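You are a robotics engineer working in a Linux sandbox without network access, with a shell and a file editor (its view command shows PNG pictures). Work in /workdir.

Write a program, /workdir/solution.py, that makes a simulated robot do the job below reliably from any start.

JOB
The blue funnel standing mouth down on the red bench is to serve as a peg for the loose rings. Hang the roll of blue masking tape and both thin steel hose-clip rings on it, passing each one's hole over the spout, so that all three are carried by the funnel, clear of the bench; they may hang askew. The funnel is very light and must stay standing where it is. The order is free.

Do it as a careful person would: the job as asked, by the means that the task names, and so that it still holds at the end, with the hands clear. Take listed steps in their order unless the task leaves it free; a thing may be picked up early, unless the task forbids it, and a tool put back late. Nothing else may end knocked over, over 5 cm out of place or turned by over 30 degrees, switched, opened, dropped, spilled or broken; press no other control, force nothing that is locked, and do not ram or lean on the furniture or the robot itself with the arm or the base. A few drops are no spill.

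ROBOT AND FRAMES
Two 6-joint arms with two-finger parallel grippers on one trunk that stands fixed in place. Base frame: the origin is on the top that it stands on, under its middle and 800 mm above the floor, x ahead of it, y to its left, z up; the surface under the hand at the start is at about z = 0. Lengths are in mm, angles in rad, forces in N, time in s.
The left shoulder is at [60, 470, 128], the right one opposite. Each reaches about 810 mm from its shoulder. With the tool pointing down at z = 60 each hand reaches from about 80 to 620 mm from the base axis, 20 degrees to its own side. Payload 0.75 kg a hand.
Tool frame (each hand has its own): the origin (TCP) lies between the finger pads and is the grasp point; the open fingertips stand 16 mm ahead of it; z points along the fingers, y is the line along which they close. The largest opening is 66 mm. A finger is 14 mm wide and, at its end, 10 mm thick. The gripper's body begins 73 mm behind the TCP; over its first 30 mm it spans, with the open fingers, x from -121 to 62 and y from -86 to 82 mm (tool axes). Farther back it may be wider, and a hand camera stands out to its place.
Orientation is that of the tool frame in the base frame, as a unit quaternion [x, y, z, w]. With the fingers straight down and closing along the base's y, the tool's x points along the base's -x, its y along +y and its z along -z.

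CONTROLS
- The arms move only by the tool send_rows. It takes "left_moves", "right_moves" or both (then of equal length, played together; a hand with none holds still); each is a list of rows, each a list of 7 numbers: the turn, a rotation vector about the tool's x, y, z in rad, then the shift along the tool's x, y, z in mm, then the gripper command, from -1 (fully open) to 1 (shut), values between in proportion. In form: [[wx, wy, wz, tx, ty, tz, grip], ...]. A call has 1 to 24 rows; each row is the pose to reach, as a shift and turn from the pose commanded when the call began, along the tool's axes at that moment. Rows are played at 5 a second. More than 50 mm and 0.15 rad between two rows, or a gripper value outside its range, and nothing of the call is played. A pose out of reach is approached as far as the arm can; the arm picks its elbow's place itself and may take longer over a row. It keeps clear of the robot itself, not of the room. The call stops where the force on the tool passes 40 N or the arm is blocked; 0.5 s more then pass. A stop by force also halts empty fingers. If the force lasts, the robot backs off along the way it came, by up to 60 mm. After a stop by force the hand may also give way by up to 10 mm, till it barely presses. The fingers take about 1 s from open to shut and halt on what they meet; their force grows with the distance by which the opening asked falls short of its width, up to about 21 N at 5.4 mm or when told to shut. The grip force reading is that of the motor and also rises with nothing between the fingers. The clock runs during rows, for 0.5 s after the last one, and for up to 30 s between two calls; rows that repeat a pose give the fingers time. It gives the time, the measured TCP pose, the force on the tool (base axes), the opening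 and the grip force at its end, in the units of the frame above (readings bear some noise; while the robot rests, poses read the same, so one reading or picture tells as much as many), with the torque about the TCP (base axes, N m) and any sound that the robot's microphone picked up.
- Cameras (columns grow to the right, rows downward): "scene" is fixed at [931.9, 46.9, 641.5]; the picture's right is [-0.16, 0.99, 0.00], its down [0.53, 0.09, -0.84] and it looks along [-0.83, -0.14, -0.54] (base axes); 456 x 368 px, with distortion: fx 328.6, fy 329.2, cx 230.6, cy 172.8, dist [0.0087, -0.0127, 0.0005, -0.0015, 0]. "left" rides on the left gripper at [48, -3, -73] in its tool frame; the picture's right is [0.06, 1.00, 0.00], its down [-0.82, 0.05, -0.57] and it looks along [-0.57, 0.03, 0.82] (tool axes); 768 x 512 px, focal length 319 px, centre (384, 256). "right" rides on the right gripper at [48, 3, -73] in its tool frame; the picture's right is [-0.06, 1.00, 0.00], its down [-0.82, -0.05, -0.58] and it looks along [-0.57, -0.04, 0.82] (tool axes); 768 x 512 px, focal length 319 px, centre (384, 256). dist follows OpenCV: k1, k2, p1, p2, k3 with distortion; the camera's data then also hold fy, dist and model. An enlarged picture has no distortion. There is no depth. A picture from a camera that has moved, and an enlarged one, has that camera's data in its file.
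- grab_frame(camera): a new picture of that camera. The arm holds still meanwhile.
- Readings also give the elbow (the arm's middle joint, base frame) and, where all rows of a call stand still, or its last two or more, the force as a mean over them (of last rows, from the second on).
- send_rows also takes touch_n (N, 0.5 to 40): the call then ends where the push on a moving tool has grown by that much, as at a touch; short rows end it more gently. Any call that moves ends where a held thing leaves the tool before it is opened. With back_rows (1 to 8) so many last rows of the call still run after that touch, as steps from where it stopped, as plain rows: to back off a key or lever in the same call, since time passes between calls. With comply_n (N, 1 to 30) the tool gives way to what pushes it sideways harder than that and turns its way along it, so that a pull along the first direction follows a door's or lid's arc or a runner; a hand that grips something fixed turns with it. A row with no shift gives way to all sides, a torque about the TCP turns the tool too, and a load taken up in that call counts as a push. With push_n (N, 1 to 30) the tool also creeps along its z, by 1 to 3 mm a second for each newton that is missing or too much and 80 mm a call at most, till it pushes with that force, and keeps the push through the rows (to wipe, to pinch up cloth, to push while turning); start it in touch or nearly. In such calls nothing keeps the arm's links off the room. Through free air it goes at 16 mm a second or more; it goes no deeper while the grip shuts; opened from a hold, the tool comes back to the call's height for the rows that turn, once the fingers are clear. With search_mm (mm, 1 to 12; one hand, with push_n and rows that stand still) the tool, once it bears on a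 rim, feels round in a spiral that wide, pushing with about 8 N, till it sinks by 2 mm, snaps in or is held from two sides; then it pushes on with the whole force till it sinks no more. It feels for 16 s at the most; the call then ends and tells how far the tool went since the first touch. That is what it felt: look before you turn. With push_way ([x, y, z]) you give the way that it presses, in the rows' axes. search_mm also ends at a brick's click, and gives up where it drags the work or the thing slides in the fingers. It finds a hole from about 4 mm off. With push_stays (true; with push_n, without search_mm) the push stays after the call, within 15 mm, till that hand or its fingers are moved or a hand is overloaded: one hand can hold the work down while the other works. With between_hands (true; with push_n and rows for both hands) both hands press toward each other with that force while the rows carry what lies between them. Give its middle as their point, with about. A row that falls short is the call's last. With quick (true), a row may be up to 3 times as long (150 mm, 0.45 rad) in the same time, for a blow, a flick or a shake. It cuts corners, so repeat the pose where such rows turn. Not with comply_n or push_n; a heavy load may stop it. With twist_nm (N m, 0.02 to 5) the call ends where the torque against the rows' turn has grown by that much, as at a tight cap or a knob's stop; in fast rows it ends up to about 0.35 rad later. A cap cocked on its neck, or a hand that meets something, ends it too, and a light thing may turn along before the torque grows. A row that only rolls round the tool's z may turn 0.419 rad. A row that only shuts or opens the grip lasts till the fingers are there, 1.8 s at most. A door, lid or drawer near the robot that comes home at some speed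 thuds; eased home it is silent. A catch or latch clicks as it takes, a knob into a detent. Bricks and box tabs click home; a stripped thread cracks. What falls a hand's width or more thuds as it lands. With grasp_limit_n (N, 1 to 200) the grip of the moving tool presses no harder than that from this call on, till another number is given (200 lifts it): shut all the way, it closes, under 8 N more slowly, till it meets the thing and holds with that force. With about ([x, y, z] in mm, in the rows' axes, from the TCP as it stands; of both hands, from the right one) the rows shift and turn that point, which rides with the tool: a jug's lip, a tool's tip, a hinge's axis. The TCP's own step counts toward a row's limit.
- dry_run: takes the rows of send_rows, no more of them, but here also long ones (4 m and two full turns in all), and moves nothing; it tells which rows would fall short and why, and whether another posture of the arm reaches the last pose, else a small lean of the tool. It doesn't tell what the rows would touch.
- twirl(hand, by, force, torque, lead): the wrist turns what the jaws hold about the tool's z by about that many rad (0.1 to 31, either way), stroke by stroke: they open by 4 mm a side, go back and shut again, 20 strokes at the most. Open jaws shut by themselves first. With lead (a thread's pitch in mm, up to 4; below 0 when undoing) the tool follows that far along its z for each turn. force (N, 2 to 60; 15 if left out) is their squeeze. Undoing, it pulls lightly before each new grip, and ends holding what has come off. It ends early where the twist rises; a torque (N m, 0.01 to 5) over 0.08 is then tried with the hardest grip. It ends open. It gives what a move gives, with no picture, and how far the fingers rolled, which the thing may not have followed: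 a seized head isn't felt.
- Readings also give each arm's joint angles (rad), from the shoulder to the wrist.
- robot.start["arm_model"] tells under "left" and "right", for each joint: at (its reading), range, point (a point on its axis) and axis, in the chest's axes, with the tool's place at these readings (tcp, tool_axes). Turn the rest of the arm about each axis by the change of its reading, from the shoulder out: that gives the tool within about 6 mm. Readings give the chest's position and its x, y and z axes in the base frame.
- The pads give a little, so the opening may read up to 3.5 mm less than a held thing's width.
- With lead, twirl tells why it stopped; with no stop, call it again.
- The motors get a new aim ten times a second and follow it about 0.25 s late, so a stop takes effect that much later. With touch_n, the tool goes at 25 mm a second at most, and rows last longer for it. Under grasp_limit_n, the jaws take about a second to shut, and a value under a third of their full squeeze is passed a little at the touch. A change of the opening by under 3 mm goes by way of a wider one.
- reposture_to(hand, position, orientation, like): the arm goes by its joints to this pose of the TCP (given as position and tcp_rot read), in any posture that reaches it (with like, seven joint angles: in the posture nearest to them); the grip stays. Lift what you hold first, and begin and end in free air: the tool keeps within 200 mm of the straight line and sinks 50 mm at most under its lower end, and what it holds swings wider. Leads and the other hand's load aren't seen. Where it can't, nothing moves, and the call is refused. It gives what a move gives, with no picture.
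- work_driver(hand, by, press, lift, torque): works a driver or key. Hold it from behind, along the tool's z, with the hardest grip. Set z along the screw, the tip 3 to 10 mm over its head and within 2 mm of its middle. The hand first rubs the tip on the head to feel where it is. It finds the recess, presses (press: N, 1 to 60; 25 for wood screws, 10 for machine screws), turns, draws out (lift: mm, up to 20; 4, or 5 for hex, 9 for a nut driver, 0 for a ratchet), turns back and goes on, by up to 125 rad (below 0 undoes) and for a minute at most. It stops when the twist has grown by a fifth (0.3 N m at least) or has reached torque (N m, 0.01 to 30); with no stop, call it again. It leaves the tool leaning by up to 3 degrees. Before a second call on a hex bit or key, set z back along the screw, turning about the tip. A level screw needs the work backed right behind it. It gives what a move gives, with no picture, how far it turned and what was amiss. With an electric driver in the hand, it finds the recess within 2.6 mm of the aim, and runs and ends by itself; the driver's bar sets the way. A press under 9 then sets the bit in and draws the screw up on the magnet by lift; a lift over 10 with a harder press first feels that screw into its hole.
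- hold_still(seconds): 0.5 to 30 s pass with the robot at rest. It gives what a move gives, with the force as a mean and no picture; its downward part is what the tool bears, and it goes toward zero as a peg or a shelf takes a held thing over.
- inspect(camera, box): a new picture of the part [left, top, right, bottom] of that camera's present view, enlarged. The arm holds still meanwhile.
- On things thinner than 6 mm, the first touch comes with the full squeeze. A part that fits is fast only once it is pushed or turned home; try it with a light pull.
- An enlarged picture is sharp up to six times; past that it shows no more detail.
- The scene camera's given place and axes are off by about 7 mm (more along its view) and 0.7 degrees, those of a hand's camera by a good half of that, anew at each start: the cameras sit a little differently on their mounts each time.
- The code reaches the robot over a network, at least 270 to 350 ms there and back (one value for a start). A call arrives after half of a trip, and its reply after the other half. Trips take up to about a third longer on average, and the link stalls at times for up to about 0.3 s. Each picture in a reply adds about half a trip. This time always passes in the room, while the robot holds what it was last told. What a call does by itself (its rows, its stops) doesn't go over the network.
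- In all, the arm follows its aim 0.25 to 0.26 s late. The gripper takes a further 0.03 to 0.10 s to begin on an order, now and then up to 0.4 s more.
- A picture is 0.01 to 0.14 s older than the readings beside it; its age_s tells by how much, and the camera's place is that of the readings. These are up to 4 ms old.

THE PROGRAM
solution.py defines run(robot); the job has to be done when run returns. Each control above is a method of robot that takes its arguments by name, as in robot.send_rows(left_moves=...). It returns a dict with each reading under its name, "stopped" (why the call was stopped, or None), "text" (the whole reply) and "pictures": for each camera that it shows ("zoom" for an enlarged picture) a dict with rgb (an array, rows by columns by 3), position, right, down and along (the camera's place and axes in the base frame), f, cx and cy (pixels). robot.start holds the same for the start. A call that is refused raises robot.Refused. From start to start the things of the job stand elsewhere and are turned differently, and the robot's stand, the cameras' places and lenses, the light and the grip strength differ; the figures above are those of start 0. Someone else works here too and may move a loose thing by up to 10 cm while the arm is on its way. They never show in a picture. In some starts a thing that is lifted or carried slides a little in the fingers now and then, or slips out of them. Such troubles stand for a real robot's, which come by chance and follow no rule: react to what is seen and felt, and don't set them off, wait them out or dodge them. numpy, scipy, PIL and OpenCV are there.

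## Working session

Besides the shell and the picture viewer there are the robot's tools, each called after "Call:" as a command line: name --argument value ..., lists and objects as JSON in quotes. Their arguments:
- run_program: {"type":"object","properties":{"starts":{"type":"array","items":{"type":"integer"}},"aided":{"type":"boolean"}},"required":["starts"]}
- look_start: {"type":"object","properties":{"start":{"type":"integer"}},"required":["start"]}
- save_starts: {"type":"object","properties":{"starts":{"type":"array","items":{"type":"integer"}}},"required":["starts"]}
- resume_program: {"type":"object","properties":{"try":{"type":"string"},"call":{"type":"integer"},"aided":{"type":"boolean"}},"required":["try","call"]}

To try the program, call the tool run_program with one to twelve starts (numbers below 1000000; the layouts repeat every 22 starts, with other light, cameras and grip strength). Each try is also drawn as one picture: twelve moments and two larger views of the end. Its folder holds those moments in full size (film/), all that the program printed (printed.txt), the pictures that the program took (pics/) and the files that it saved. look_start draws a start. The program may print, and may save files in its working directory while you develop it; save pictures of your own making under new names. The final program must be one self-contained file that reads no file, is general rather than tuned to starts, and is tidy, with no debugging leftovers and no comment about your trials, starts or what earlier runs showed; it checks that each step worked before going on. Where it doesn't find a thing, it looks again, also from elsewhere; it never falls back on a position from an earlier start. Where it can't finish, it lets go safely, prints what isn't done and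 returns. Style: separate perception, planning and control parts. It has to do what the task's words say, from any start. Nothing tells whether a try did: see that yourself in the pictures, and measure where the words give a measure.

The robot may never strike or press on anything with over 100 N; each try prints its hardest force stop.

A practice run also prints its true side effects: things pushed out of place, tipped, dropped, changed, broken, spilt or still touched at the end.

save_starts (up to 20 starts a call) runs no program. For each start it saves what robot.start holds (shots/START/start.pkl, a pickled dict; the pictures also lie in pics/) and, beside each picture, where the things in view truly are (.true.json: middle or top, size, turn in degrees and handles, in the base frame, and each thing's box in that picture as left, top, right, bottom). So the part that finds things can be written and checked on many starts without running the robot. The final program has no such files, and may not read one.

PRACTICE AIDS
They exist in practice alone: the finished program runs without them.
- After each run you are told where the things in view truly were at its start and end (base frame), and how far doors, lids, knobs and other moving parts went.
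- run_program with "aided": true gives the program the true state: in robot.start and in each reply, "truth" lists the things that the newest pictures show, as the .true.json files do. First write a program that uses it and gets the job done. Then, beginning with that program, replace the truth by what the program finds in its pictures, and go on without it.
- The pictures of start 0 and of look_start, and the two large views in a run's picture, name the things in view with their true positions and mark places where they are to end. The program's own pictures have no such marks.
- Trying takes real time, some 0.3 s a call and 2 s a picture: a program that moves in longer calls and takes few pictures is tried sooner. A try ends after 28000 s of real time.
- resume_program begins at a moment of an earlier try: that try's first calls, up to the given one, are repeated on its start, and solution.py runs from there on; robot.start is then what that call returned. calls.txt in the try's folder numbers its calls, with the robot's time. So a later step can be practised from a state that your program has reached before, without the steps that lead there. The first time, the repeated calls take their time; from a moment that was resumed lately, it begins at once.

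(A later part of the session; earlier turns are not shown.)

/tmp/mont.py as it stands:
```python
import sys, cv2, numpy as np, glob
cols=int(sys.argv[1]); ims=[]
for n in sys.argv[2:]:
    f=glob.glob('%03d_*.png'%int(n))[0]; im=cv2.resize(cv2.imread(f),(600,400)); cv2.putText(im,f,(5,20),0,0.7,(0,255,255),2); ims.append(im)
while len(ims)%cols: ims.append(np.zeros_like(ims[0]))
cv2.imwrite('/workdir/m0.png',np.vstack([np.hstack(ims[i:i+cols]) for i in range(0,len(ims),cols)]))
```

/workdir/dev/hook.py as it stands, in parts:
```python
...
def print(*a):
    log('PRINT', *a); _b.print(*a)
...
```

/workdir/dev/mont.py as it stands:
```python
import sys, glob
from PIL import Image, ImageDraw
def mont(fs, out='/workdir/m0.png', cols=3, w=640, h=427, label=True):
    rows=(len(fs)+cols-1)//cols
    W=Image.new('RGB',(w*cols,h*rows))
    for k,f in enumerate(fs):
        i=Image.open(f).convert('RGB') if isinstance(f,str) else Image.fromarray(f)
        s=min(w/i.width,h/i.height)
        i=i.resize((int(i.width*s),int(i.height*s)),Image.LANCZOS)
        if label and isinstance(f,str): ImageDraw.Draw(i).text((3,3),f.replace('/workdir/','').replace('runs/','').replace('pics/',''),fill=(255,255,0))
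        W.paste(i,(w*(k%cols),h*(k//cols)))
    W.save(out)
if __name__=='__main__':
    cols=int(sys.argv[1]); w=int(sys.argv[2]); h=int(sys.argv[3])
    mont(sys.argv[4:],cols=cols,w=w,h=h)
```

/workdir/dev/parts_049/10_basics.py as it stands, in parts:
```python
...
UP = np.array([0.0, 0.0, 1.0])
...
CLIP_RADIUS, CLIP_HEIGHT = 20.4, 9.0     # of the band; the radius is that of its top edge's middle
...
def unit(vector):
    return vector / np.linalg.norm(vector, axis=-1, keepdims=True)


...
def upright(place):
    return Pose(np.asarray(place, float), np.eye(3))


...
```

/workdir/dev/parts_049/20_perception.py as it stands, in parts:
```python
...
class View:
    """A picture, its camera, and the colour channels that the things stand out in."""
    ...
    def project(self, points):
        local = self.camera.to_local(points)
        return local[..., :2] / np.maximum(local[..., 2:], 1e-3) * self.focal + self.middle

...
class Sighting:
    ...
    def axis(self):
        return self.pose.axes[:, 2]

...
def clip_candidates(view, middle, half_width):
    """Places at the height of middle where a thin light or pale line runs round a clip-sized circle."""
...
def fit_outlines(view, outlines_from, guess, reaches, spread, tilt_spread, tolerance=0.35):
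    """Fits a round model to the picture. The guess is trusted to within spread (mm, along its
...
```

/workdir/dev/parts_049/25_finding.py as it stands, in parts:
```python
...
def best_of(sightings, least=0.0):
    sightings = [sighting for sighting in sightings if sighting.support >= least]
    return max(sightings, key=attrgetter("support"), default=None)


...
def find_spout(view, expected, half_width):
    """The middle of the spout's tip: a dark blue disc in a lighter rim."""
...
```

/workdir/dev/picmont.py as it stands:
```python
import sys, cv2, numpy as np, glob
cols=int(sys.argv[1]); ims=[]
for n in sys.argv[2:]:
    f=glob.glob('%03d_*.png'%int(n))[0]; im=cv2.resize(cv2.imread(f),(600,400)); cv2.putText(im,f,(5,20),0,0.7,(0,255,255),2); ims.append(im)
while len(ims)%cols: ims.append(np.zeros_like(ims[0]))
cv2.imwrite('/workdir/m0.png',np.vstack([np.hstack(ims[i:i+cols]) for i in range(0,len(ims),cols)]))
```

```bash
cd /workdir/dev; cat parts/30_planning.py
```

```text
# =============================================================================
# Planning
# =============================================================================

# ---- the arm ----------------------------------------------------------------

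UPPER_ARM, FOREARM, WRIST_TO_TCP = 305.9, 300.0, 200.0
TOOL_ON_WRIST = Pose(np.array([WRIST_TO_TCP, 0.0, 0.0]), turn([0.0, np.pi / 2, 0.0]))
TRAVEL_HEIGHT = 200.0                # of the TCP: a held ring then clears the spout
KNUCKLES = np.array([[0.0, -40.0, -46.0], [0.0, 40.0, -46.0]])   # in the tool frame
KEEP_OUT = 132.0                     # the robot keeps the knuckles' command this far from the waist's axis
ARM_LAG = 9.0                        # by which the tool stays short of its command there


def wrist_of(tool):
    return tool.to_base([0.0, 0.0, -WRIST_TO_TCP])


def spare_reach(shoulder, wrists):
    """How much farther the arm could stretch than to these places of its wrist."""
    return UPPER_ARM + FOREARM - np.linalg.norm(wrists - shoulder, axis=-1)


def joints_of(shoulder, tool):
    """Waist, shoulder, elbow, forearm roll, wrist bend and wrist roll, with the elbow up."""
    reach = wrist_of(tool) - shoulder
    span = np.linalg.norm(reach)
    lift, fold = np.arccos(np.clip([(span ** 2 + UPPER_ARM ** 2 - FOREARM ** 2) / (2 * span * UPPER_ARM),
                                    (span ** 2 - UPPER_ARM ** 2 - FOREARM ** 2) / (2 * UPPER_ARM * FOREARM)], -1, 1))
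    lift += np.arcsin(reach[2] / span)
    forearm = turn([0, 0, bearing(reach)]) @ turn([0, fold - lift, 0])
    wrist = Rotation.from_matrix(forearm.T @ tool.axes @ TOOL_ON_WRIST.axes.T).as_euler("XYX")
    return np.r_[bearing(reach), -lift, fold, wrist]


def frames_of(shoulder, joints):
    """The frames at the elbow, the wrist and the tool."""
    upper_arm = Pose(shoulder, turn([0, 0, joints[0]]) @ turn([0, joints[1], 0]))
    elbow = upper_arm @ Pose(np.array([UPPER_ARM, 0.0, 0.0]), turn([0, joints[2], 0]))
    wrist = elbow @ Pose(np.array([FOREARM, 0.0, 0.0]), Rotation.from_euler("XYX", joints[3:]).as_matrix())
    return elbow, wrist, wrist @ TOOL_ON_WRIST


def backed_off(tool, distance):
    return tool.shifted(-distance * tool.axes[:, 2])


def toward(shoulder, tool, distance):
    return tool.shifted(distance * unit((shoulder - tool.place) * FLAT))


def leaned(tool, angle):
    """The tool with its fingers swung about their tips by this much more pitch."""
    axes = tool.axes @ turn([0.0, -angle, 0.0])
    return Pose(tool.place + FINGERTIP * (tool.axes - axes)[:, 2], axes)


def raised(tool, height=TRAVEL_HEIGHT):
    return tool.shifted(max(height - tool.place[2], 0.0) * UP)


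# ---- paths ------------------------------------------------------------------

def separation(a, b):
    """The distance and the angle between two poses."""
    return np.array([np.linalg.norm(b.place - a.place), np.linalg.norm(rotvec_of(a.axes.T @ b.axes))])


def blend(a, b, share):
    return Pose(a.place + share * (b.place - a.place), a.axes @ turn(share * rotvec_of(a.axes.T @ b.axes)))


def eased(extent, step):
    """Shares of a move of this distance and angle at which to set rows: it starts and ends slowly."""
    count = int(np.ceil(1.5 * max(extent[0] / step, extent[1] / 0.12, 1e-3)))
    shares = np.linspace(0, 1, count + 1)[1:]
    return shares ** 2 * (3 - 2 * shares)


def straight(start, goal, step):
    return [blend(start, goal, share) for share in eased(separation(start, goal), step)]


def route(shoulder, start, goal, step):
    """Up to the travel height, over by the joints, and down."""
    first, last = joints_of(shoulder, raised(start)), joints_of(shoulder, raised(goal))

    def on_the_way(share):
        return raised(frames_of(shoulder, first + share * (last - first))[2])

    probes = [on_the_way(share) for share in np.linspace(0, 1, 7)]
    extent = sum(separation(a, b) for a, b in zip(probes, probes[1:]))
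    return (straight(start, raised(start), step) + [on_the_way(share) for share in eased(extent, step)]
            + straight(raised(goal), goal, step))


# Where a hand looks from: (radius, azimuth toward the other arm, height, yaw from that azimuth, pitch).
LOOKOUTS = ((220, 0.25, 240, 0.0, -0.5), (220, 0.9, 230, 0.0, -0.5), (220, 1.45, 230, 0.0, -0.5),
            (300, 1.35, 270, 0.0, -0.1), (370, 1.15, 270, -0.85, -0.1), (490, 1.25, 230, 0.0, 0.25))
MORE_LOOKOUTS = ((430, 0.85, 300, 0.0, 0.1), (380, 0.35, 310, 0.0, 0.0), (300, -0.3, 310, 0.0, -0.2),
                 (240, 0.55, 280, 0.5, -0.4), (240, 1.2, 260, -0.5, -0.4), (330, 1.7, 280, -0.5, -0.1))
PARKING = (280, 0.3, 300, 0.0, 0.0)


def station(shoulder, radius, azimuth, height, yaw, pitch):
    inward = -np.sign(shoulder[1])
    place = shoulder * FLAT + radius * heading(inward * azimuth) + height * UP
    return Pose(place, tool_axes(inward * (azimuth + yaw), pitch))


# ---- what is in the way -----------------------------------------------------

ARM_BASE = ((72.0, 0.0), (72.0, 78.0), (50.0, 82.0), (50.0, 160.0))
ARM_PLATE = ((106.0, 0.0), (106.0, 11.0))
MAST = ((50.0, 0.0), (50.0, 45.0), (40.0, 50.0), (40.0, 85.0), (22.0, 90.0), (22.0, 450.0))
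FUNNEL_TAB = ((78.0, 0.0), (78.0, 6.0))      # wherever round the foot it may point
FIRM = 20.0                                  # the weight of a solid that must not be touched


def gripper_points(opening):
    """Points on the surface of the fingers, the rail and the cameras, in the tool frame."""
    points = []
    for z, back, front, thickness in ((16, -3, 9, 3), (0, -8, 12, 10), (-20, -15, 14, 18),
                                      (-40, -24, 22, 26), (-60, -28, 29, 29)):
        points += product((back, front), np.outer((-1, 1), (opening / 2, opening / 2 + thickness)).flat, [z])
    points += product(np.linspace(-38, 30, 5), np.linspace(-84, 84, 12), [-74])
    points += product(np.linspace(-122, -52, 6), np.linspace(-24, 24, 4), [-95])
    points += product([-122], np.linspace(-24, 24, 4), (-110, -125, -140))
    points += product((45, 62), (-10, 10), [-79])
    return np.array(points, float)


def gap_to(points, foot, profile):
    """The least distance from the points to an upright round solid; zero inside it, 50 at most."""
    radii, heights = np.transpose(profile)
    levels = np.linspace(heights[0], heights[-1], int(np.ptp(heights) / 4) + 2)
    distances = np.hypot(*(points - foot)[:, :2].T)
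    near = distances < radii.max() + 50
    outside = np.maximum(distances[near, None] - np.interp(levels, heights, radii), 0)
    return np.hypot(outside, points[near, 2:] - levels).min(initial=50.0)


def crowding(gap, wanted):
    """A cost that grows from 0, at the gap wanted, to 1 at none."""
    return np.maximum(1 - gap / wanted, 0.0) ** 2


def base_room(shoulder, tool):
    """About how much nearer to the arm's own base the robot would let the tool come."""
    return min(level_distance(knuckle, shoulder) for knuckle in tool.to_base(KNUCKLES)) - KEEP_OUT


def posture_cost(shoulder, tool):
    """How awkward this pose of the tool is for the arm; infinite if out of its reach."""
    slack = spare_reach(shoulder, wrist_of(tool))
    joints, room = joints_of(shoulder, tool), base_room(shoulder, tool)
    if slack < 10 or abs(joints[3]) > 1.2 or not 0.25 < joints[4] < 2.1 or abs(joints[5]) > 2.5:
        return np.inf
    elbow, wrist, _ = frames_of(shoulder, joints)
    if room < -12 or level_distance(wrist.place, shoulder) < 110:
        return np.inf
    mast_gap = gap_to(np.linspace(elbow.place, wrist.place, 12), np.zeros(3), np.add(MAST, (35.0, 0.0)))
    return crowding(slack, 70) + 5 * crowding(room, 18) + FIRM * crowding(mast_gap, 40) + 0.08 * joints[5] ** 2


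def fixtures(shoulders):
    """The robot's own fixed parts, as solids."""
    return [(np.zeros(3), MAST, FIRM)] + [(shoulder * FLAT, profile, weight) for shoulder in shoulders
                                          for profile, weight in ((ARM_BASE, FIRM), (ARM_PLATE, 1.0))]


class Obstacles:
    """What a hand has to keep clear of round a place: solids, as (foot, profile, weight), and clutter."""

    def __init__(self, solids, clutter, place, radius):
        self.solids = [solid for solid in solids if level_distance(solid[0], place) < 400]
        self.clutter_gaps = clutter.gaps(place, radius)

    def cost(self, points):
        """The clutter's height is not known: the higher a point is, the less likely it is met."""
        heights = points[:, 2]
        risk = (crowding(self.clutter_gaps(points), np.interp(heights, (10, 25), (15, 35)))
                * np.interp(heights, (10, 25, 70, 95, 200, 240), (0.4, 1, 1, 0.06, 0.04, 0)))
        gaps = [(gap_to(points, foot, profile), weight) for foot, profile, weight in self.solids]
        if any(gap < 4 and weight == FIRM for gap, weight in gaps):
            return np.inf
        return 6 * risk.max() + 50 * risk.mean() + sum(weight * crowding(gap, 25) for gap, weight in gaps)


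# ---- holding the rings ------------------------------------------------------

PAD = np.array([2.5, 0.0, 11.0])     # the part of the pads that takes a ring, in the tool frame
HOVER = 110.0                        # how far back along the fingers an approach begins
YAWS = np.linspace(-2.1, 2.1, 29)    # of the tool, from the way the arm points
PLUMB_PITCH = -0.37                  # at which the camera is straight above what it overlooks
PITCHES = (0.0, -0.15, 0.18, -0.3, 0.3, -0.42, 0.42, -0.55, 0.55, -0.68)


@dataclass(frozen=True)
class RingKind:
    """What is known of a kind of ring, and how it is held and hung."""
    name: str
    wanted: int
    find: Callable
    hung_outlines: Callable
    circles: tuple
    outer: float
    hole: float
    height: float
    pinch_offset: float              # from its middle to between the pads
    pinch_height: float              # from its foot to the middle of the pads
    leeway: float                    # how far to the front or back of the pads it may lie as they close
    widths: tuple                    # the least and the greatest opening that holding it gives
    opening: float                   # with which the fingers come down round it
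    letting_go: float                # the opening with which they leave it on the funnel
    lean: float                      # how far it leans when hung, for a finger to clear the spout
    nesting: float                   # how far off the funnel's axis it sits, for each rad that it leans
    drop: float                      # how far over its seat it is let go
    hung_shape: tuple                # the room that it may take up round the funnel's axis

    def middle(self, ring):
        return ring.to_base(self.height / 2 * UP)

    def find_hung(self, view, funnel, most):
        heights = seat_height(self.hole) + self.height * np.arange(self.wanted)
        return find_hung(view, self.hung_outlines, funnel, self.hole, heights, most)


TAPE = RingKind("roll of tape", 1, find_tapes, tape_outlines, TAPE_CIRCLES, TAPE_OUTER, TAPE_INNER, TAPE_HEIGHT,
                pinch_offset=47.0, pinch_height=15.0, leeway=12.0, widths=(13.0, 26.0), opening=46.0, letting_go=26.0,
                lean=0.14, nesting=41.0, drop=11.0, hung_shape=((63.0, 26.0), (63.0, 64.0)))
CLIP = RingKind("hose clip", 2, find_clips, hung_clip_outlines, CLIP_CIRCLES, 30.0, 20.0, CLIP_HEIGHT,
                pinch_offset=0.0, pinch_height=7.0, leeway=7.0, widths=(34.0, 56.0), opening=MAX_OPENING,
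                letting_go=MAX_OPENING, lean=0.0, nesting=0.0, drop=20.0, hung_shape=((38.0, 55.0), (38.0, 88.0)))


def trued(tool, ring, point):
    """Where a point seen from the tool lies without the hand's lean, which a level ring shows."""
    return tool.place + turn_between(ring.axis, UP) @ (point - tool.place)


def levelled(tool, ring):
    return replace(ring, pose=upright(trued(tool, ring, ring.place)))


@dataclass(frozen=True)
class Grasp:
    """A way to take a ring: the tool's yaw and pitch, and how far along its y the middle lies."""
    kind: RingKind
    yaw: float
    pitch: float
    offset: float
    room: float = np.inf             # how much nearer to the arm's base the tool could be commanded

    def pose(self, foot):
        axes = tool_axes(self.yaw, self.pitch)
        height = self.kind.pinch_height + 3 * abs(np.sin(self.pitch))
        pads = foot + height * UP - self.offset * axes[:, 1]
        return Pose(pads - axes @ PAD, axes)

    def aim(self, tool, ring):
        """The pose to be read at the grasp, for a ring as seen from the tool."""
        goal = self.pose(trued(tool, ring, ring.place))
        return Pose(goal.place, turn_between(UP, ring.axis) @ goal.axes)

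    def stage(self, shoulder, goal, back):
        """The pose this far before the goal; by the arm's own base it keeps farther out."""
        return toward(shoulder, backed_off(goal, back), min(self.room - ARM_LAG - min(back / 4, 6), 0))

    def can_close(self, tool, ring):
        """Whether the ring lies between the fingers well enough, with the tool where it is."""
        off = self.aim(tool, ring).place - tool.place
        return (abs(off @ heading(self.yaw)) < self.kind.leeway and abs(off @ tool.axes[:, 1]) < 9
                and max(-off[2], off @ tool.axes[:, 2]) < 2.5 + self.kind.height / 4)


def approach_cost(shoulder, tool, points, obstacles):
    """The cost of bringing the tool, with these points on it, down to this pose along its fingers."""
    cost = max(posture_cost(shoulder, pose) for pose in (tool, raised(backed_off(tool, HOVER))))
    if np.isfinite(cost):
        cost += obstacles.cost(np.vstack([backed_off(tool, back).to_base(points) for back in (0, 25, 50, 80, HOVER)]))
    return cost


def rank_grasps(shoulder, kind, ring, obstacles):
    """The ways to take this ring off the bench, as (cost, grasp)."""
    foot, ranked = ring.place * FLAT, []
    points = gripper_points(kind.opening)
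    sides = (-1.0, 1.0) if kind.pinch_offset else (0.0,)
    for yaw, pitch, side in product(bearing(foot - shoulder) + YAWS, PITCHES, sides):
        across = 0.0 if ring.housing is None else ring.housing @ heading(yaw + np.pi / 2)
        bulge = np.clip((abs(across) - 0.5) / 0.3, 0, 1) * np.sign(across) * HOUSING_BULGE
        grasp = Grasp(kind, yaw, pitch, side * kind.pinch_offset - bulge / 2)
        cost = 2.5 * pitch ** 2 + min(abs(across) / 0.7, 1.0) ** 4
        ranked.append((cost + approach_cost(shoulder, grasp.pose(foot), points, obstacles), grasp))
    return ranked


def rank_strokes(shoulder, clip, obstacles):
    """Strokes of the shut fingers that tip over a clip standing on its edge, as (cost, (from, to))."""
    crown, points, ranked = clip.place * FLAT + 24 * UP, gripper_points(0.0), []
    for way, yaw, pitch in product((-1, 1), bearing(crown - shoulder) + YAWS[::2], PITCHES):
        axes = tool_axes(yaw, pitch)
        stroke = [Pose(crown + way * shift * clip.axis * FLAT - FINGERTIP * axes[:, 2], axes) for shift in (-36, 24)]
        cost = 2.5 * pitch ** 2 + sum(approach_cost(shoulder, tool, points, obstacles) for tool in stroke)
        ranked.append((cost, stroke))
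    return ranked


@dataclass(frozen=True)
class Hold:
    """A ring in the fingers; its pose is in the tool frame."""
    kind: RingKind
    ring: Pose

    @property
    def middle(self):
        return self.kind.middle(self.ring)

    @property
    def bite(self):
        """How far the fingertips reach past the ring's top."""
        return FINGERTIP - self.ring.to_base(self.kind.height * UP)[2]

    @property
    def pinch(self):
        """The frame, z up the fingers, where the line between the pads meets the ring's axis."""
        return Pose(PAD + [0.0, np.sign(self.ring.place[1]) * self.kind.pinch_offset, 0.0], TOOL_DOWN)

    def askew(self, axes):
        return angle_between(axes @ self.ring.axes[:, 2], UP)

    def tool_for(self, axes, point):
        """The pose of the tool that puts the ring round this point of the funnel's axis."""
        nested = point + self.kind.nesting * (axes @ self.ring.axes[:, 2]) * FLAT
        return Pose(nested - axes @ self.middle, axes)


def rank_carries(shoulder, hold, tip, depth, obstacles):
    """The tool's axes for lowering a held ring to this depth under the spout's tip, as (cost, axes)."""
    points, ranked = gripper_points(hold.kind.letting_go), []
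    roll = hold.kind.lean * np.sign(hold.ring.place[1])
    for yaw, pitch in product(bearing(tip - shoulder) + YAWS, np.linspace(-0.7, 0.5, 13)):
        axes, askew = tool_axes(yaw, pitch, roll), hold.askew(tool_axes(yaw, pitch))
        low, high = hold.tool_for(axes, tip - depth * UP), raised(hold.tool_for(axes, tip + 60 * UP))
        cost = max(posture_cost(shoulder, pose) for pose in (low, high)) if askew < 0.7 else np.inf
        if np.isfinite(cost):
            cost += 10 * askew ** 2 + 3 * max(pitch, 0) ** 2 + 0.5 * pitch ** 2
            ranked.append((cost + obstacles.cost(low.to_base(points)), axes))
    return ranked


def sight_margins(lens, hold, opening, points):
    """How far each of these points (tool frame) is from being hidden by the fingers or the held ring."""
    kind, pixels = hold.kind, np.clip(lens.project(points), 0, lens.size - 1).astype(int)
    shapes = [*ring_facets(lens, hold.ring, (kind.hole, kind.circles[0][0] + 1), kind.height),
              *lens.finger_wedges(upright(np.zeros(3)), opening)]
    margins = np.c_[distance_from(lens, shapes)[pixels[:, 1], pixels[:, 0]], pixels, lens.size - 1 - pixels]
    return margins.min(1) / [lens.scale_at(point) for point in points]


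def vantages(shoulder, lens, hold, opening, axes, tip, height, margin):
    """Poses with a held ring this high over the spout's tip that leave the tip in view with
    about this margin; the best comes first, and no two are alike."""
    tool, shifts = hold.tool_for(axes, tip + height * UP), plane_grid(np.zeros(2), 60, 4.0).reshape(-1, 3)
    slants = np.arccos(unit(tool.to_base(lens.camera.place) + shifts - tip)[:, 2])
    margins = sight_margins(lens, hold, opening, tool.to_local(tip - shifts))
    slack = spare_reach(shoulder, wrist_of(raised(tool)) + shifts)
    costs = slants + 0.008 * np.linalg.norm(shifts, axis=1) + 3 * crowding(margins, margin) + 6 * crowding(slack, 40)
    return [tool.shifted(shift) for shift in peaks(-costs, shifts, -np.inf, 14, 5)]


def overlooks(shoulder, point):
    """Poses in different yaws from which a hand has this point in view, the steepest view first."""
    sight, ranked = np.array([-15.0, 0.0, 90.0]), []
    for yaw in bearing(point - shoulder) + np.array([0.0, -1.4, 1.4]):
        poses = [raised(Pose(point - axes @ sight, axes)) for axes in (tool_axes(yaw, pitch) for pitch in PITCHES)]
        costs = [posture_cost(shoulder, pose) + 2 * (pitch - PLUMB_PITCH) ** 2 for pitch, pose in zip(PITCHES, poses)]
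        ranked.append((min(costs), poses[np.argmin(costs)]))
    return cheapest(ranked)


def clear_spots(shoulder, kind, near, obstacles):
    """Places on the bench, the nearer the better, from which a ring would be easy to take again."""
    spots = plane_grid(near, 264, 12.0).reshape(-1, 3)

    def distances(point):
        return np.linalg.norm((spots - point) * FLAT, axis=1)

    gaps = np.min([distances(foot) - profile[0][0] for foot, profile, _ in obstacles.solids], 0, initial=np.inf)
    costs = (0.002 * distances(near) + crowding(520 - distances(shoulder), 150) + 2 * crowding(gaps - kind.outer, 90)
             + 6 * crowding(obstacles.clutter_gaps(spots) - kind.outer, 40))
    return peaks(-costs, spots, -np.inf, 40, 5)


def rank_rests(shoulder, hold, near, obstacles):
    """Poses for laying a held ring on a clear spot, as (cost, pose)."""
    rim = hold.ring.to_base(circle(hold.kind.outer, 0.0, full_turn(24))[0])
    points, ranked = np.vstack([gripper_points(hold.kind.opening), rim]), []
    for rank, spot in enumerate(clear_spots(shoulder, hold.kind, near, obstacles)):
        for yaw, pitch in product(bearing(spot - shoulder) + YAWS[::2], PITCHES):
            axes = tool_axes(yaw, pitch)
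            tool = Pose(spot - axes @ hold.middle * FLAT + (8 - min(points @ axes[2])) * UP, axes)
            cost = 0.3 * rank + 8 * hold.askew(axes) ** 2
            ranked.append((cost + approach_cost(shoulder, tool, points, obstacles), tool))
    return ranked


def cheapest(ranked):
    """The feasible choices among (cost, choice), cheapest first."""
    return [choice for cost, choice in sorted(ranked, key=itemgetter(0)) if np.isfinite(cost)]
```

```bash
cd /workdir/runs/051_start129; sed -n 100,135p calls.txt | cut -c1-260; cat pics/185_zoom.json | head -c 900; echo; cat /workdir/dev/common.py
```

```text
100 258.7 s inspect
101 267.6 s send_rows
102 267.9 s inspect
103 277.4 s send_rows
104 281.5 s send_rows
105 281.9 s inspect
106 288.4 s dry_run
107 291.9 s send_rows
108 292.2 s grab_frame
109 293.0 s inspect
110 295.3 s dry_run
111 298.8 s send_rows
112 299.1 s inspect
113 302.4 s send_rows
114 302.8 s inspect
115 306.0 s send_rows
116 306.4 s inspect
117 309.8 s send_rows
118 310.2 s inspect
119 314.3 s send_rows
120 316.5 s send_rows
121 316.9 s inspect
122 320.9 s dry_run
123 325.7 s send_rows
124 326.0 s grab_frame
125 331.0 s send_rows
126 332.7 s send_rows
127 333.1 s inspect
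128 338.4 s send_rows
129 340.3 s send_rows
130 342.2 s send_rows
131 342.5 s inspect
132 347.5 s send_rows
133 349.4 s send_rows
134 352.5 s send_rows
135 354.1 s send_rows
{"position": [188.6, 301.3, 319.7], "right": [0.7511, 0.6598, 0.0233], "down": [0.6528, -0.7476, 0.1225], "along": [0.0983, -0.0768, -0.9922], "f": 1582.7, "cx": 381.5, "cy": -593.8, "age_s": 0.031}
import sys, pickle, glob, json, time
sys.path.insert(0,'/workdir/dev')
from mont import mont
for f in sorted(glob.glob('/workdir/dev/parts/[1-3]*.py')): exec(compile(open(f).read(),f,'exec'))
np.set_printoptions(precision=2, suppress=True, linewidth=200)
def truepos(d):
    t=d['truth']; f=t['funnel'][0]; y=np.radians(f['yaw'])
    F=np.array(f['centre'])*[1,1,0]-10*np.array([np.cos(y),np.sin(y),0])
    T=np.array(t['masking tape'][0]['centre'])*[1,1,0]
    Cs=[np.array(c['centre'])*[1,1,0]+3.5*np.array([-np.sin(np.radians(c['yaw'])),np.cos(np.radians(c['yaw'])),0]) for c in t['hose clip']]
    return F,T,Cs
def loadD(f):
    D=pickle.load(open(f,'rb'))
    DD=[d for d in D if d['tag']=='survey']
    sh=mount_error([View(d['cam']) for d in DD],Pose(DD[0]['p'],DD[0]['R']),DD[0]['w'])
    for d in D: d['mount']=sh
    return D
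def mkview(d):
    v=View(d['cam']); v.rgb=d['cam']['rgb']
    if not d['tag'].startswith('scene'):
        v.camera=v.camera.shifted(d['R']@d['mount']); v.mask_fingers(Pose(d['p'],d['R']),d['w'])
    return v
def drawfit(im,v,s,fn,col=(255,255,0)):
    for o in fn(s.pose.to_local(v.camera.place)):
        for u in v.project(s.pose.to_base(o.points)):
            if np.abs(u).max()<5000: cv2.circle(im,tuple(u.round().astype(int)),1,col,-1)
```

```bash
cd /workdir/dev; cat parts/40_control.py; cat hook.py
```

```text
# =============================================================================
# Control
# =============================================================================

MAX_ROWS, MAX_CALL_TURN = 24, 2.0
MAX_ROW = np.array([45.0, 0.135])                         # distance and angle between two rows
MAX_LEAD = np.array([0.025, 0.08, 0.04, 0.03, 0.03, 0.03])   # of each joint's command over its reading
MAX_PUSH = 13.0                                           # upward force that friction can account for
MAX_SAG = 0.036                                           # of the whole arm, that friction can account for


class Setback(Exception):
    """A step did not work; the message says how."""


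def friction_leads(shoulder, tool):
    """How far each joint's command must at least lead it, turning forward and turning back."""
    load = level_distance(tool.place, shoulder) / 500
    return (np.array([0.0, 0.0, 0.008, 0.0, 0.002, 0.0]),
            np.array([0.0, -0.030 * load, -0.008, 0.0, -0.005, 0.0]))


class Hand:
    """One arm with its gripper and its camera."""

    def __init__(self, robot, side):
        self.robot, self.side = robot, side
        start = robot.start
        shoulder_on_chest = np.asarray(start["arm_model"][side]["point"][1])
        self.shoulder = start["chest position"] + shoulder_on_chest @ np.asarray(start["chest axes"])
        self.read(start)
        self.command, self.grip = self.pose, -1.0
        self.command_known = True    # no longer once the robot has changed it
        self.lens = View(start["pictures"][side])
        self.lens.camera = self.pose.inverse() @ self.lens.camera
        self.mount_error = None

    def read(self, reply):
        self.pose = Pose(np.asarray(reply[f"{self.side}_position"], float),
                         Rotation.from_quat(reply[f"{self.side}_tcp_rot"]).as_matrix())
        self.opening = float(reply[f"{self.side}_gripper_width"])
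        self.pressing = reply[f"{self.side}_force"][2] > MAX_PUSH
        self.joint_readings = [float(angle) for angle in reply[f"{self.side}_joint angles"]]

    def rows(self, commands):
        steps = [self.command.inverse() @ command for command in commands]
        return {f"{self.side}_moves": [[*map(float, rotvec_of(step.axes)), *map(float, step.place), self.grip]
                                       for step in steps]}

    def call(self, control, **arguments):
        try:
            return getattr(self.robot, control)(**arguments)
        except self.robot.Refused as refusal:
            raise Setback(f"{control} was refused: {refusal}") from refusal

    def send(self, commands):
        """Plays the commanded poses, in as many calls as it takes; tells whether all were in reach."""
        while commands:
            turned = [separation(self.command, command)[1] > MAX_CALL_TURN for command in commands[:MAX_ROWS]]
            count = (turned + [True]).index(True)
            reply = self.call("send_rows", **self.rows(commands[:count]))
            self.read(reply)
            self.command, commands = commands[count - 1], commands[count:]
            if reply["stopped"] or "out of reach" in reply["text"]:
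                self.command, self.command_known = self.pose, False
                if reply["stopped"]:
                    raise Setback(reply["stopped"].split(";")[0])
                return False
        return True

    def restate_command(self):
        """Commands the present pose outright, so that the command is known again. In free air only."""
        self.command_known, pose = True, self.pose
        try:
            self.read(self.robot.reposture_to(hand=self.side, position=pose.place.tolist(), like=self.joint_readings,
                                              orientation=Rotation.from_matrix(pose.axes).as_quat().tolist()))
            self.command = pose
        except self.robot.Refused:
            self.command_known = False

    def follow(self, path):
        """Takes the tool along the path; each joint's command leads by what its friction holds back."""
        joints = joints_of(self.shoulder, self.pose)
        lead = np.clip(wrap(joints_of(self.shoulder, self.command) - joints), -MAX_LEAD, MAX_LEAD)
        commands = [self.command]
        for pose in path + path[-1:]:
            goal = joints_of(self.shoulder, pose)
            way = np.where(np.abs(goal - joints) > 0.002, np.sign(goal - joints), 0)
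            forward, back = friction_leads(self.shoulder, pose)
            lead = np.select([way > 0, way < 0], [np.maximum(lead, forward), np.minimum(lead, back)], lead)
            joints = np.where(way != 0, goal, joints)
            last, command = commands[-1], frames_of(self.shoulder, goal + lead)[2]
            count = int(max(separation(last, command) / MAX_ROW)) + 1
            commands += [blend(last, command, row / count) for row in range(1, count + 1)]
        return self.send(commands[1:])

    def play(self):
        """How far from its goal friction alone may leave the tool."""
        return MAX_SAG * max(level_distance(self.pose.place, self.shoulder), 400.0)

    def move(self, goal, step=20.0, tolerance=np.inf):
        """Goes straight there, as far as it can, and nudges the tool on while it rests farther
        off than tolerance and presses on nothing."""
        for _ in range(3):
            in_reach = self.follow(straight(self.pose, goal, step))
            shortfall = separation(self.pose, goal)[0]
            if shortfall > max(tolerance, self.play()) and in_reach:
                raise Setback(f"something is in the {self.side} hand's way")
            if shortfall <= tolerance or self.pressing or not in_reach:
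                break

    def travel(self, goal, step=40.0):
        """Goes there, over whatever stands on the bench."""
        if not self.command_known:
            self.move(raised(self.pose), step=step)
            self.restate_command()
        in_reach = self.follow(route(self.shoulder, self.pose, goal, step))
        if not in_reach and separation(self.pose, goal)[0] > 2 * self.play():
            raise Setback(f"the {self.side} hand cannot get where it should")

    def come_down(self, goal, step, tolerance):
        """Reaches the goal from straight above, since the tool may sag on a way sideways."""
        self.travel(raised(goal, goal.place[2] + 25), step=20)
        self.move(goal, step, tolerance)

    def ease_off(self):
        """Takes the pressure off a tool that bears on something; friction keeps it where it is."""
        for _ in range(5):
            if self.pressing:
                self.send([self.command.shifted(2 * UP)] * 2)

    def rise(self):
        """Draws the fingers back along their own length, then lifts them to the travel height."""
        self.move(backed_off(self.pose, float(np.clip(170 - self.pose.place[2], 0, 90))), step=12)
        self.move(raised(self.pose))

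    def reachable(self, way, ends):
        """For each of the end poses, whether the arm would get there after the poses of the way."""
        short = re.search(r"fall short: rows? ([\d, ]+)", self.call("dry_run", **self.rows(way + ends))["text"])
        rows = [int(row) for row in re.findall(r"\d+", short[1])] if short else []
        return [row not in rows and min(rows, default=np.inf) > len(way) for row in len(way) + 1 + np.arange(len(ends))]

    def way_to(self, goal):
        """A few poses along the route there."""
        path = route(self.shoulder, self.pose, goal, 400.0)
        return [path[index] for index in np.linspace(0, len(path) - 1, 7).astype(int)[1:]]

    def room_at(self, goal, way, shifts):
        """The greatest of these shifts toward its own base with which the arm would reach the goal."""
        poses = [toward(self.shoulder, goal, shift) for shift in shifts]
        return max(shifts[self.reachable(way, poses)], default=-np.inf)

    def edge_in(self, goal):
        """Goes as near to a pose by the arm's own base as the robot allows. The elbow opens in the
        last stretch, so that its friction does not leave the tool short of the command."""
        for pose in (leaned(goal, 0.1).shifted(4 * UP), goal.shifted(UP)):
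            shift = self.room_at(pose, [], np.arange(-22.0, 1.0))
            if np.isfinite(shift):
                command = toward(self.shoulder, pose, shift - 0.5)
                self.send(straight(self.command, command, 10) + [command])

    def set_opening(self, opening):
        grip = float(np.clip(1 - 2 * opening / MAX_OPENING, -1, 1))
        if grip != self.grip:
            self.grip = grip
            self.send([self.command] * 3)

    def look(self, point=None, half_width=None):
        """A new picture: the whole view, or enlarged to hold half_width round a point."""
        if point is None:
            view = View(self.call("grab_frame", camera=self.side)["pictures"][self.side])
        else:
            box = self.lens.box_around(self.pose.to_local(point), half_width)
            view = View(self.call("inspect", camera=self.side, box=box)["pictures"]["zoom"])
        self.pose = view.camera @ self.lens.camera.inverse()
        if self.mount_error is not None:
            view.camera = view.camera.shifted(self.pose.axes @ self.mount_error)
        view.mask_fingers(self.pose, self.opening)
        return view


# ---------------- development hook (not part of the final program) ----------------
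import pickle as _pickle, builtins as _b, traceback as _tb, time as _time
np.set_printoptions(precision=1, suppress=True, linewidth=220)
_LOG = open('log.txt', 'a')
_S = dict(n=0, t=0.0, truth={}, data=[], hand=None)
def log(*a): _b.print(*a, file=_LOG, flush=True)
def print(*a):
    log('PRINT', *a); _b.print(*a)
def _truth(r):
    for n in ('funnel', 'masking tape', 'hose clip'):
        ts = [t for t in (r.get('truth') or []) if t['name'] == n]
        if ts:
            s = ' '.join('%s t%.0f' % (np.array(t['centre'], float), t.get('tilt', 0)) for t in ts)
            v = np.array([[*t['centre'], t.get('tilt', 0)] for t in ts], float); o = _S['truth'].get(n)
            if o is None or o.shape != v.shape or np.abs(o - v).max() > 1.5: log('      truth', n, s); _S['truth'][n] = v
class _Robot:
    def __init__(s, robot): s._r = robot; s.start = robot.start; s.Refused = robot.Refused; s.n = 0; _truth(robot.start)
    def __getattr__(s, name):
        f = getattr(s._r, name)
        def call(**kw):
            s.n += 1
            r = f(**kw)
            if name == 'send_rows':
                side = 'left' if 'left_moves' in kw else 'right'
                rows = kw[side + '_moves']
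                log('  #%d rows %s n=%d d=%s t=%.1f p=%s w=%.1f F=%s %s' % (s.n, side[0], len(rows), np.array(rows[-1][3:6]), r['time'], np.array(r[side + '_position']), r[side + '_gripper_width'], np.array(r[side + '_force']).round(), r['stopped'] or ''))
                if r['stopped'] or 'sound' in r['text'].lower() or 'short' in r['text']: log('    TEXT', [l[:260] for l in r['text'].split('\n') if not l.startswith(('left_', 'right_', 'chest', 'time', 'left joints', 'right joints', 'stops so', 'stopped'))])
            elif name == 'reposture_to': log('  #%d reposture' % s.n, np.array(kw['position']), np.array(r[kw['hand'] + '_position']), r['stopped'])
            elif name == 'dry_run':
                if 'fall short' in r['text']: log('  #%d dry' % s.n, r['text'][:130].replace('\n', ' '))
            _truth(r); _S['time'] = r.get('time', _S.get('time'))
            for k, c in (r.get('pictures') or {}).items(): _S['last'] = c
            return r
        return call
_look = Hand.look
def _look2(self, *a, **k):
    v = _look(self, *a, **k)
    v.index = len(_S['data']); _S['hand'] = self
    _S['data'].append(dict(cam=_S['last'], p=self.pose.place, R=self.pose.axes, w=self.opening, mount=self.mount_error, fits=[], call=self.robot.n))
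    log('  #%d look %d %s' % (self.robot.n, v.index, 'zoom' if a else ''))
    return v
Hand.look = _look2
def _rel(p):
    return _S['hand'].pose.to_local(p) if _S['hand'] else p
_fit = fit_outlines
def fit_outlines(view, fn, *a, **k):
    s = _fit(view, fn, *a, **k)
    if hasattr(view, 'index'): _S['data'][view.index]['fits'].append((fn.__name__, s.pose.place, s.pose.axes, s.support))
    return s
_fc = fit_circles
def fit_circles(view, circles, *a, **k):
    s = _fc(view, circles, *a, **k)
    if hasattr(view, 'index'): _S['data'][view.index]['fits'].append(('tape_circ' if circles[0][0] > 40 else 'clip_circ', s.pose.place, s.pose.axes, s.support))
    return s
def _say(tag, s):
    log('     fit %s s=%.2f at %s tilt %s | in tool %s %s' % (tag, s.support, s.place, np.degrees(s.axis[:2]), _rel(s.place), np.degrees((s.axis @ _S['hand'].pose.axes)[:2])))
def _finder(tag, f):
    def g(*a, **k):
        r = f(*a, **k)
        if isinstance(r, np.ndarray): log('     fit spout at', r, '| in tool', _rel(r))
        else:
            for s in (r if isinstance(r, list) else [r] if r else []): _say(tag, s)
        return r
    return g
for _k in (TAPE, CLIP): object.__setattr__(_k, 'find', _finder(_k.name[-4:], _k.find))
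find_funnel, find_held, find_spout = _finder('funnel', find_funnel), _finder('held', find_held), _finder('spout', find_spout)
find_standing_clips = _finder("tilted", find_standing_clips)
def _wrap(name):
    f = getattr(Job, name)
    def g(self, *a, **k):
        t = _time.process_time()
        log('>', name, *[getattr(x, 'name', None) or getattr(x, 'side', '') for x in a])
        r = f(self, *a, **k)
        log('<', name, ('yaw %.2f pitch %.2f off %d room %.0f %s' % (r.yaw, r.pitch, r.offset, r.room, getattr(r, 'pull', ''))) if isinstance(r, Grasp) else r if isinstance(r, int) else '', 'cpu %.1f' % (_time.process_time() - t))
        return r
    setattr(Job, name, g)
for _n in ('survey', 'choose_grasp', 'pick', 'carry_to_spout', 'close_in', 'let_go', 'put_down', 'inspect_funnel', 'hemmed_in', 'look_with_funnel', 'tip_over', 'draw_out'):
    if hasattr(Job, _n): _wrap(_n)
_follow = Hand.follow
def _follow2(self, path):
    r = _follow(self, path)
    log('     err', self.pose.place - path[-1].place, np.degrees(rotvec_of(self.pose.axes @ path[-1].axes.T)))
    return r
Hand.follow = _follow2
_cc = Grasp.can_close
def _cc2(self, tool, ring):
    off = self.aim(tool, ring).place - tool.place
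    log('     can_close off %.1f %.1f %.1f' % (off @ heading(self.yaw), off @ tool.axes[:, 1], off[2]))
    return _cc(self, tool, ring)
Grasp.can_close = _cc2
_run = run
def run(robot):
    try: _run(_Robot(robot))
    except BaseException:
        log(_tb.format_exc()); raise
    finally:
        for d in _S['data']:
            d['cam'] = dict(d['cam']); d['cam']['rgb'] = cv2.imencode('.png', d['cam']['rgb'])[1]
        log('END t', _S.get('time'), 'mount', _S['hand'] and _S['hand'].mount_error)
        _pickle.dump(_S['data'], open('data.pkl', 'wb'))
```

```bash
cd /workdir/dev; cat > t129.py <<'E'
from common import *
import os
def load(f):
    c=json.load(open(f[:-4]+'.json')); c['rgb']=cv2.imread(f)[...,::-1].copy(); return View(c)
d='/workdir/runs/051_start129/pics/'
P=np.array([347.,160,0])
for f in sorted(glob.glob(d+'*.png'))[60:135]:
    v=load(f); u=v.project(P)
    if not ((u>0).all() and (u<v.size).all()): continue
    out=[]
    for place in clip_candidates(v,P,50)[:2]:
        top = place + CLIP_HEIGHT * UP
        fits=[fit_outlines(v, clip_outlines, upright(place + depth * unit(top - v.camera.place)), (3, 2, 1, 1), (30, 30, 12), 0.06) for depth in (0,-12,12)]
        b=best_of(fits)
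        if b.support>0.25: out.append('s%.2f %s tilt %s'%(b.support,b.place.round(),b.axis[:2]))
    print(os.path.basename(f),v.camera.place.round(),out)
E
python3 t129.py
```

```text
179_zoom.png [112. 217. 348.] ['s0.61 [333. 143.  20.] tilt [-0.3   0.13]']
181_left.png [ 80. 258. 316.] []
184_left.png [188. 301. 319.] ['s0.80 [334. 145.  17.] tilt [-0.32  0.13]']
185_zoom.png [189. 301. 320.] ['s0.94 [334. 145.  18.] tilt [-0.35  0.14]', 's0.33 [313. 161.  47.] tilt [ 0.04 -0.05]']
187_left.png [264. 415. 329.] []
189_left.png [306. 183. 366.] ['s0.82 [345. 156.  15.] tilt [0.18 0.01]']
193_left.png [371. 194. 202.] ['s0.84 [349. 160.  14.] tilt [-0.39  0.12]']
194_zoom.png [370. 194. 202.] ['s0.84 [349. 159.  14.] tilt [-0.39  0.12]']
197_left.png [371. 194. 273.] ['s0.84 [349. 158.  14.] tilt [-0.38  0.12]']
203_left.png [169. 141. 347.] ['s0.77 [338. 144.  27.] tilt [-0.22 -0.18]']
205_left.png [112. 216. 347.] ['s0.40 [336. 143.  10.] tilt [-0.13  0.  ]']
206_zoom.png [112. 217. 347.] ['s0.57 [331. 144.  23.] tilt [-0.28  0.13]']
208_left.png [ 82. 259. 316.] []
211_left.png [188. 301. 319.] ['s0.86 [334. 145.  18.] tilt [-0.31  0.13]']
213_left.png [266. 415. 328.] []
215_left.png [304. 184. 367.] ['s0.81 [344. 156.  16.] tilt [0.19 0.01]']
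219_left.png [371. 195. 200.] ['s0.83 [349. 159.  14.] tilt [-0.39  0.12]']
220_zoom.png [371. 195. 200.] ['s0.84 [349. 159.  14.] tilt [-0.39  0.12]']
223_left.png [372. 195. 274.] ['s0.83 [349. 158.  14.] tilt [-0.39  0.13]']
228_left.png [169. 141. 347.] ['s0.66 [338. 145.  26.] tilt [-0.24 -0.18]']
231_left.png [112. 217. 348.] ['s0.42 [334. 143.  12.] tilt [-0.12  0.  ]']
232_zoom.png [112. 217. 348.] ['s0.58 [331. 143.  22.] tilt [-0.29  0.13]']
234_left.png [ 81. 258. 317.] []
236_left.png [189. 301. 319.] ['s0.84 [334. 145.  18.] tilt [-0.33  0.12]']
239_left.png [266. 414. 328.] []
242_left.png [305. 185. 367.] ['s0.82 [345. 155.  16.] tilt [0.19 0.03]']
245_left.png [369. 194. 202.] ['s0.83 [349. 159.  14.] tilt [-0.38  0.12]']
246_zoom.png [369. 194. 202.] ['s0.84 [349. 159.  14.] tilt [-0.39  0.12]']
249_left.png [370. 194. 274.] ['s0.83 [349. 158.  14.] tilt [-0.38  0.13]']
255_left.png [169. 140. 347.] ['s0.72 [338. 145.  26.] tilt [-0.23 -0.19]']
257_left.png [112. 216. 347.] ['s0.34 [328. 145.  23.] tilt [-0.15  0.03]']
258_zoom.png [112. 216. 347.] ['s0.60 [332. 143.  20.] tilt [-0.3   0.13]']
260_left.png [ 81. 259. 316.] []
262_left.png [188. 301. 318.] ['s0.84 [334. 145.  18.] tilt [-0.33  0.13]']
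265_left.png [266. 415. 328.] ['s0.32 [334. 168.  44.] tilt [-0.24  0.1 ]']
267_left.png [304. 184. 368.] ['s0.80 [345. 155.  16.] tilt [0.17 0.03]']
270_left.png [370. 194. 201.] ['s0.82 [349. 159.  14.] tilt [-0.39  0.13]']
271_zoom.png [370. 194. 201.] ['s0.84 [349. 159.  14.] tilt [-0.39  0.12]']
274_left.png [372. 194. 274.] ['s0.80 [349. 158.  14.] tilt [-0.38  0.12]']
280_left.png [169. 141. 347.] ['s0.59 [353. 144.   2.] tilt [-0.12 -0.12]']
281_zoom.png [169. 142. 347.] ['s0.94 [345. 143.  16.] tilt [-0.35  0.11]']
283_left.png [112. 216. 347.] ['s0.39 [334. 143.  12.] tilt [-0.12  0.04]']
284_zoom.png [112. 216. 347.] ['s0.60 [332. 143.  21.] tilt [-0.3   0.13]']
286_left.png [ 82. 258. 316.] []
288_left.png [188. 301. 320.] ['s0.84 [334. 144.  17.] tilt [-0.32  0.13]']
292_left.png [264. 414. 329.] []
294_left.png [305. 184. 366.] ['s0.83 [345. 156.  15.] tilt [0.17 0.02]']
297_left.png [370. 195. 201.] ['s0.83 [349. 159.  14.] tilt [-0.39  0.12]']
298_zoom.png [371. 195. 201.] ['s0.86 [349. 159.  14.] tilt [-0.39  0.13]']
301_left.png [372. 195. 274.] ['s0.82 [349. 158.  14.] tilt [-0.38  0.12]']
307_left.png [169. 140. 347.] ['s0.68 [343. 144.  18.] tilt [-0.25 -0.09]']
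309_left.png [112. 217. 347.] ['s0.40 [336. 143.  10.] tilt [-0.14 -0.02]']
310_zoom.png [112. 218. 348.] ['s0.60 [332. 143.  20.] tilt [-0.3   0.13]']
312_left.png [ 81. 258. 316.] []
314_left.png [188. 302. 319.] ['s0.82 [334. 145.  17.] tilt [-0.33  0.12]']
318_left.png [265. 414. 328.] []
320_left.png [304. 184. 367.] ['s0.84 [345. 155.  17.] tilt [0.19 0.01]']
323_left.png [370. 193. 202.] ['s0.83 [349. 159.  14.] tilt [-0.39  0.12]']
324_zoom.png [371. 193. 202.] ['s0.84 [349. 159.  14.] tilt [-0.39  0.12]']
327_left.png [372. 193. 275.] ['s0.83 [349. 158.  15.] tilt [-0.39  0.13]']
```

```bash
cd /workdir/runs/051_start129/pics; ls | grep png | sed -n 24,34p | tr '\n' ' '; python3 /workdir/dev/picmont.py 3 110 113 122 197 199 200
```

```text
073_right.png 074_zoom.png 077_right.png 078_zoom.png 081_right.png 082_zoom.png 084_right.png 085_zoom.png 089_right.png 090_zoom.png 095_zoom.png 
```

View /workdir/m0.png

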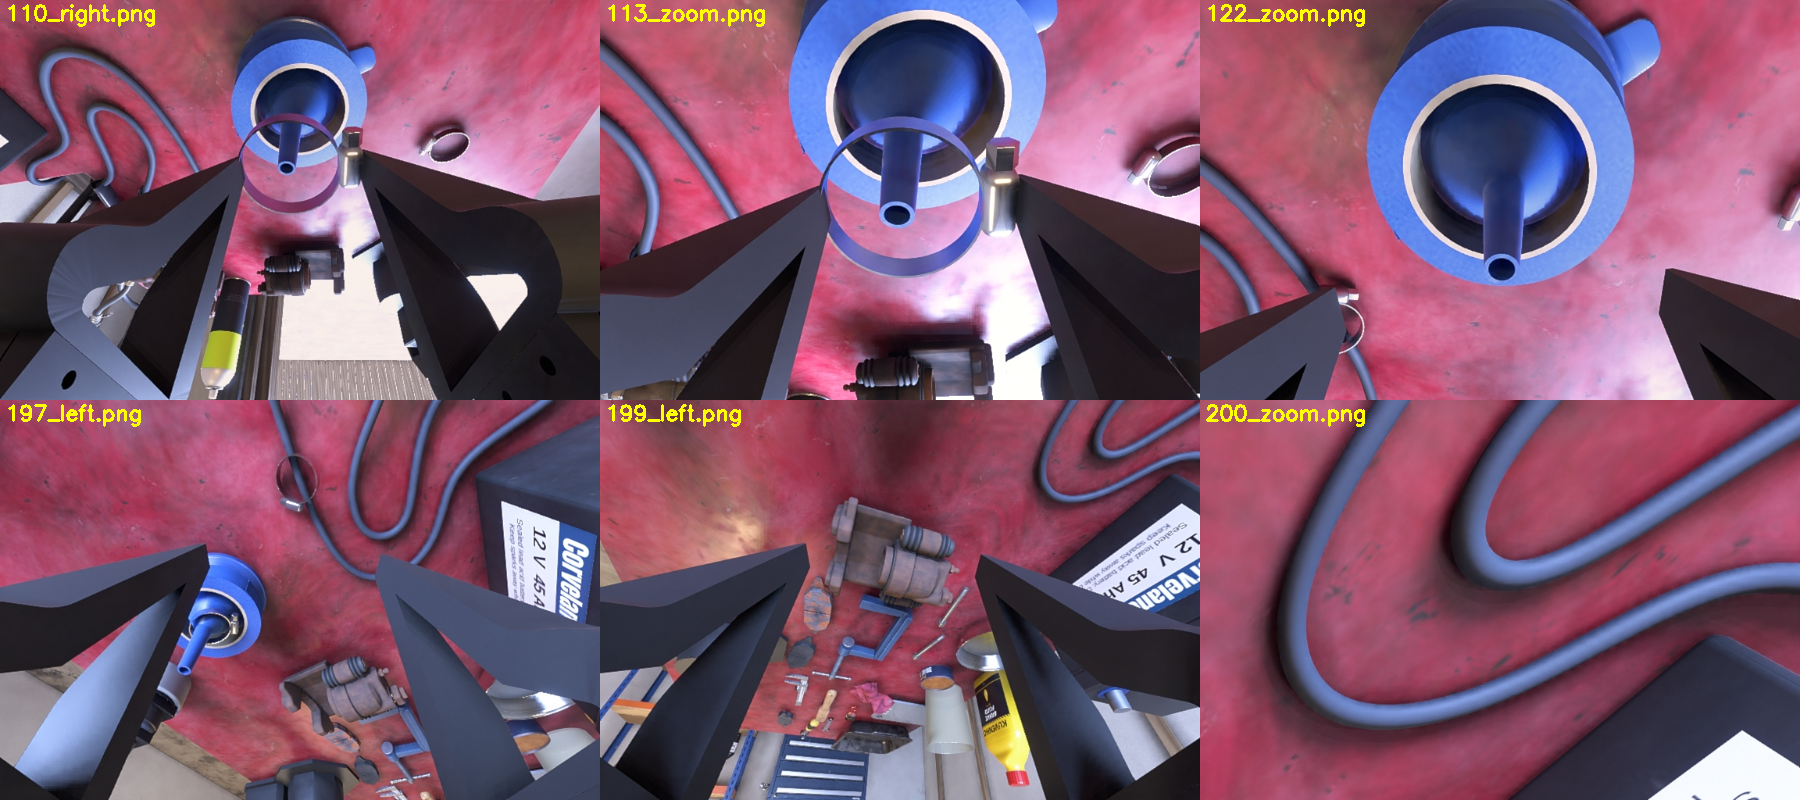

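```bash
cd /workdir/dev; cat > t129b.py <<'E'
from common import *
import os,re
def load(f):
    c=json.load(open(f[:-4]+'.json')); c['rgb']=cv2.imread(f)[...,::-1].copy(); return View(c)
d='/workdir/runs/051_start129/pics/'
for f in sorted(glob.glob(d+'*_left.png')):
    c=json.load(open(f[:-4]+'.json'))
    if np.linalg.norm(np.array(c['position'])-[305,184,367])<6:
        v=load(f); t=find_spout(v,np.array([190.,150,125]),130)
        if t is not None:
            e=v.camera.place; t=e+(t-e)*(e[2]-125)/(e[2]-t[2])
        print(os.path.basename(f),e.round(),t)
T=[]
for f in glob.glob('/workdir/runs/04[4-9]_*/log.txt'):
    for l in open(f):
        m=re.match(r'\s+fit (clip|tape) s=([\d.]+) at \[(.*?)\] tilt \[(.*?)\] \| in tool \[(.*?)\]',l)
        if m and float(m[2])>0.6:
            T.append((m[1]=='clip',float(m[2]),np.hypot(*map(float,m[4].split())),np.linalg.norm(list(map(float,m[5].split()))),float(m[3].split()[2])))
T=np.array(T)
for k in (0,1):
    for lo,hi in ((0,80),(80,160),(160,900)):
        S=T[(T[:,0]==k)&(T[:,3]>=lo)&(T[:,3]<hi)]
        print('clip' if k else 'tape',lo,hi,len(S),np.percentile(S[:,2],[50,90,97,99,100]),'z',np.percentile(S[:,4],[0,1,50,99,100]))
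E
python3 t129b.py
```

```text
Traceback (most recent call last):
  File "/workdir/dev/t129b.py", line 12, in <module>
    print(os.path.basename(f),e.round(),t)
                              ^
NameError: name 'e' is not defined. Did you mean: 're'?
```

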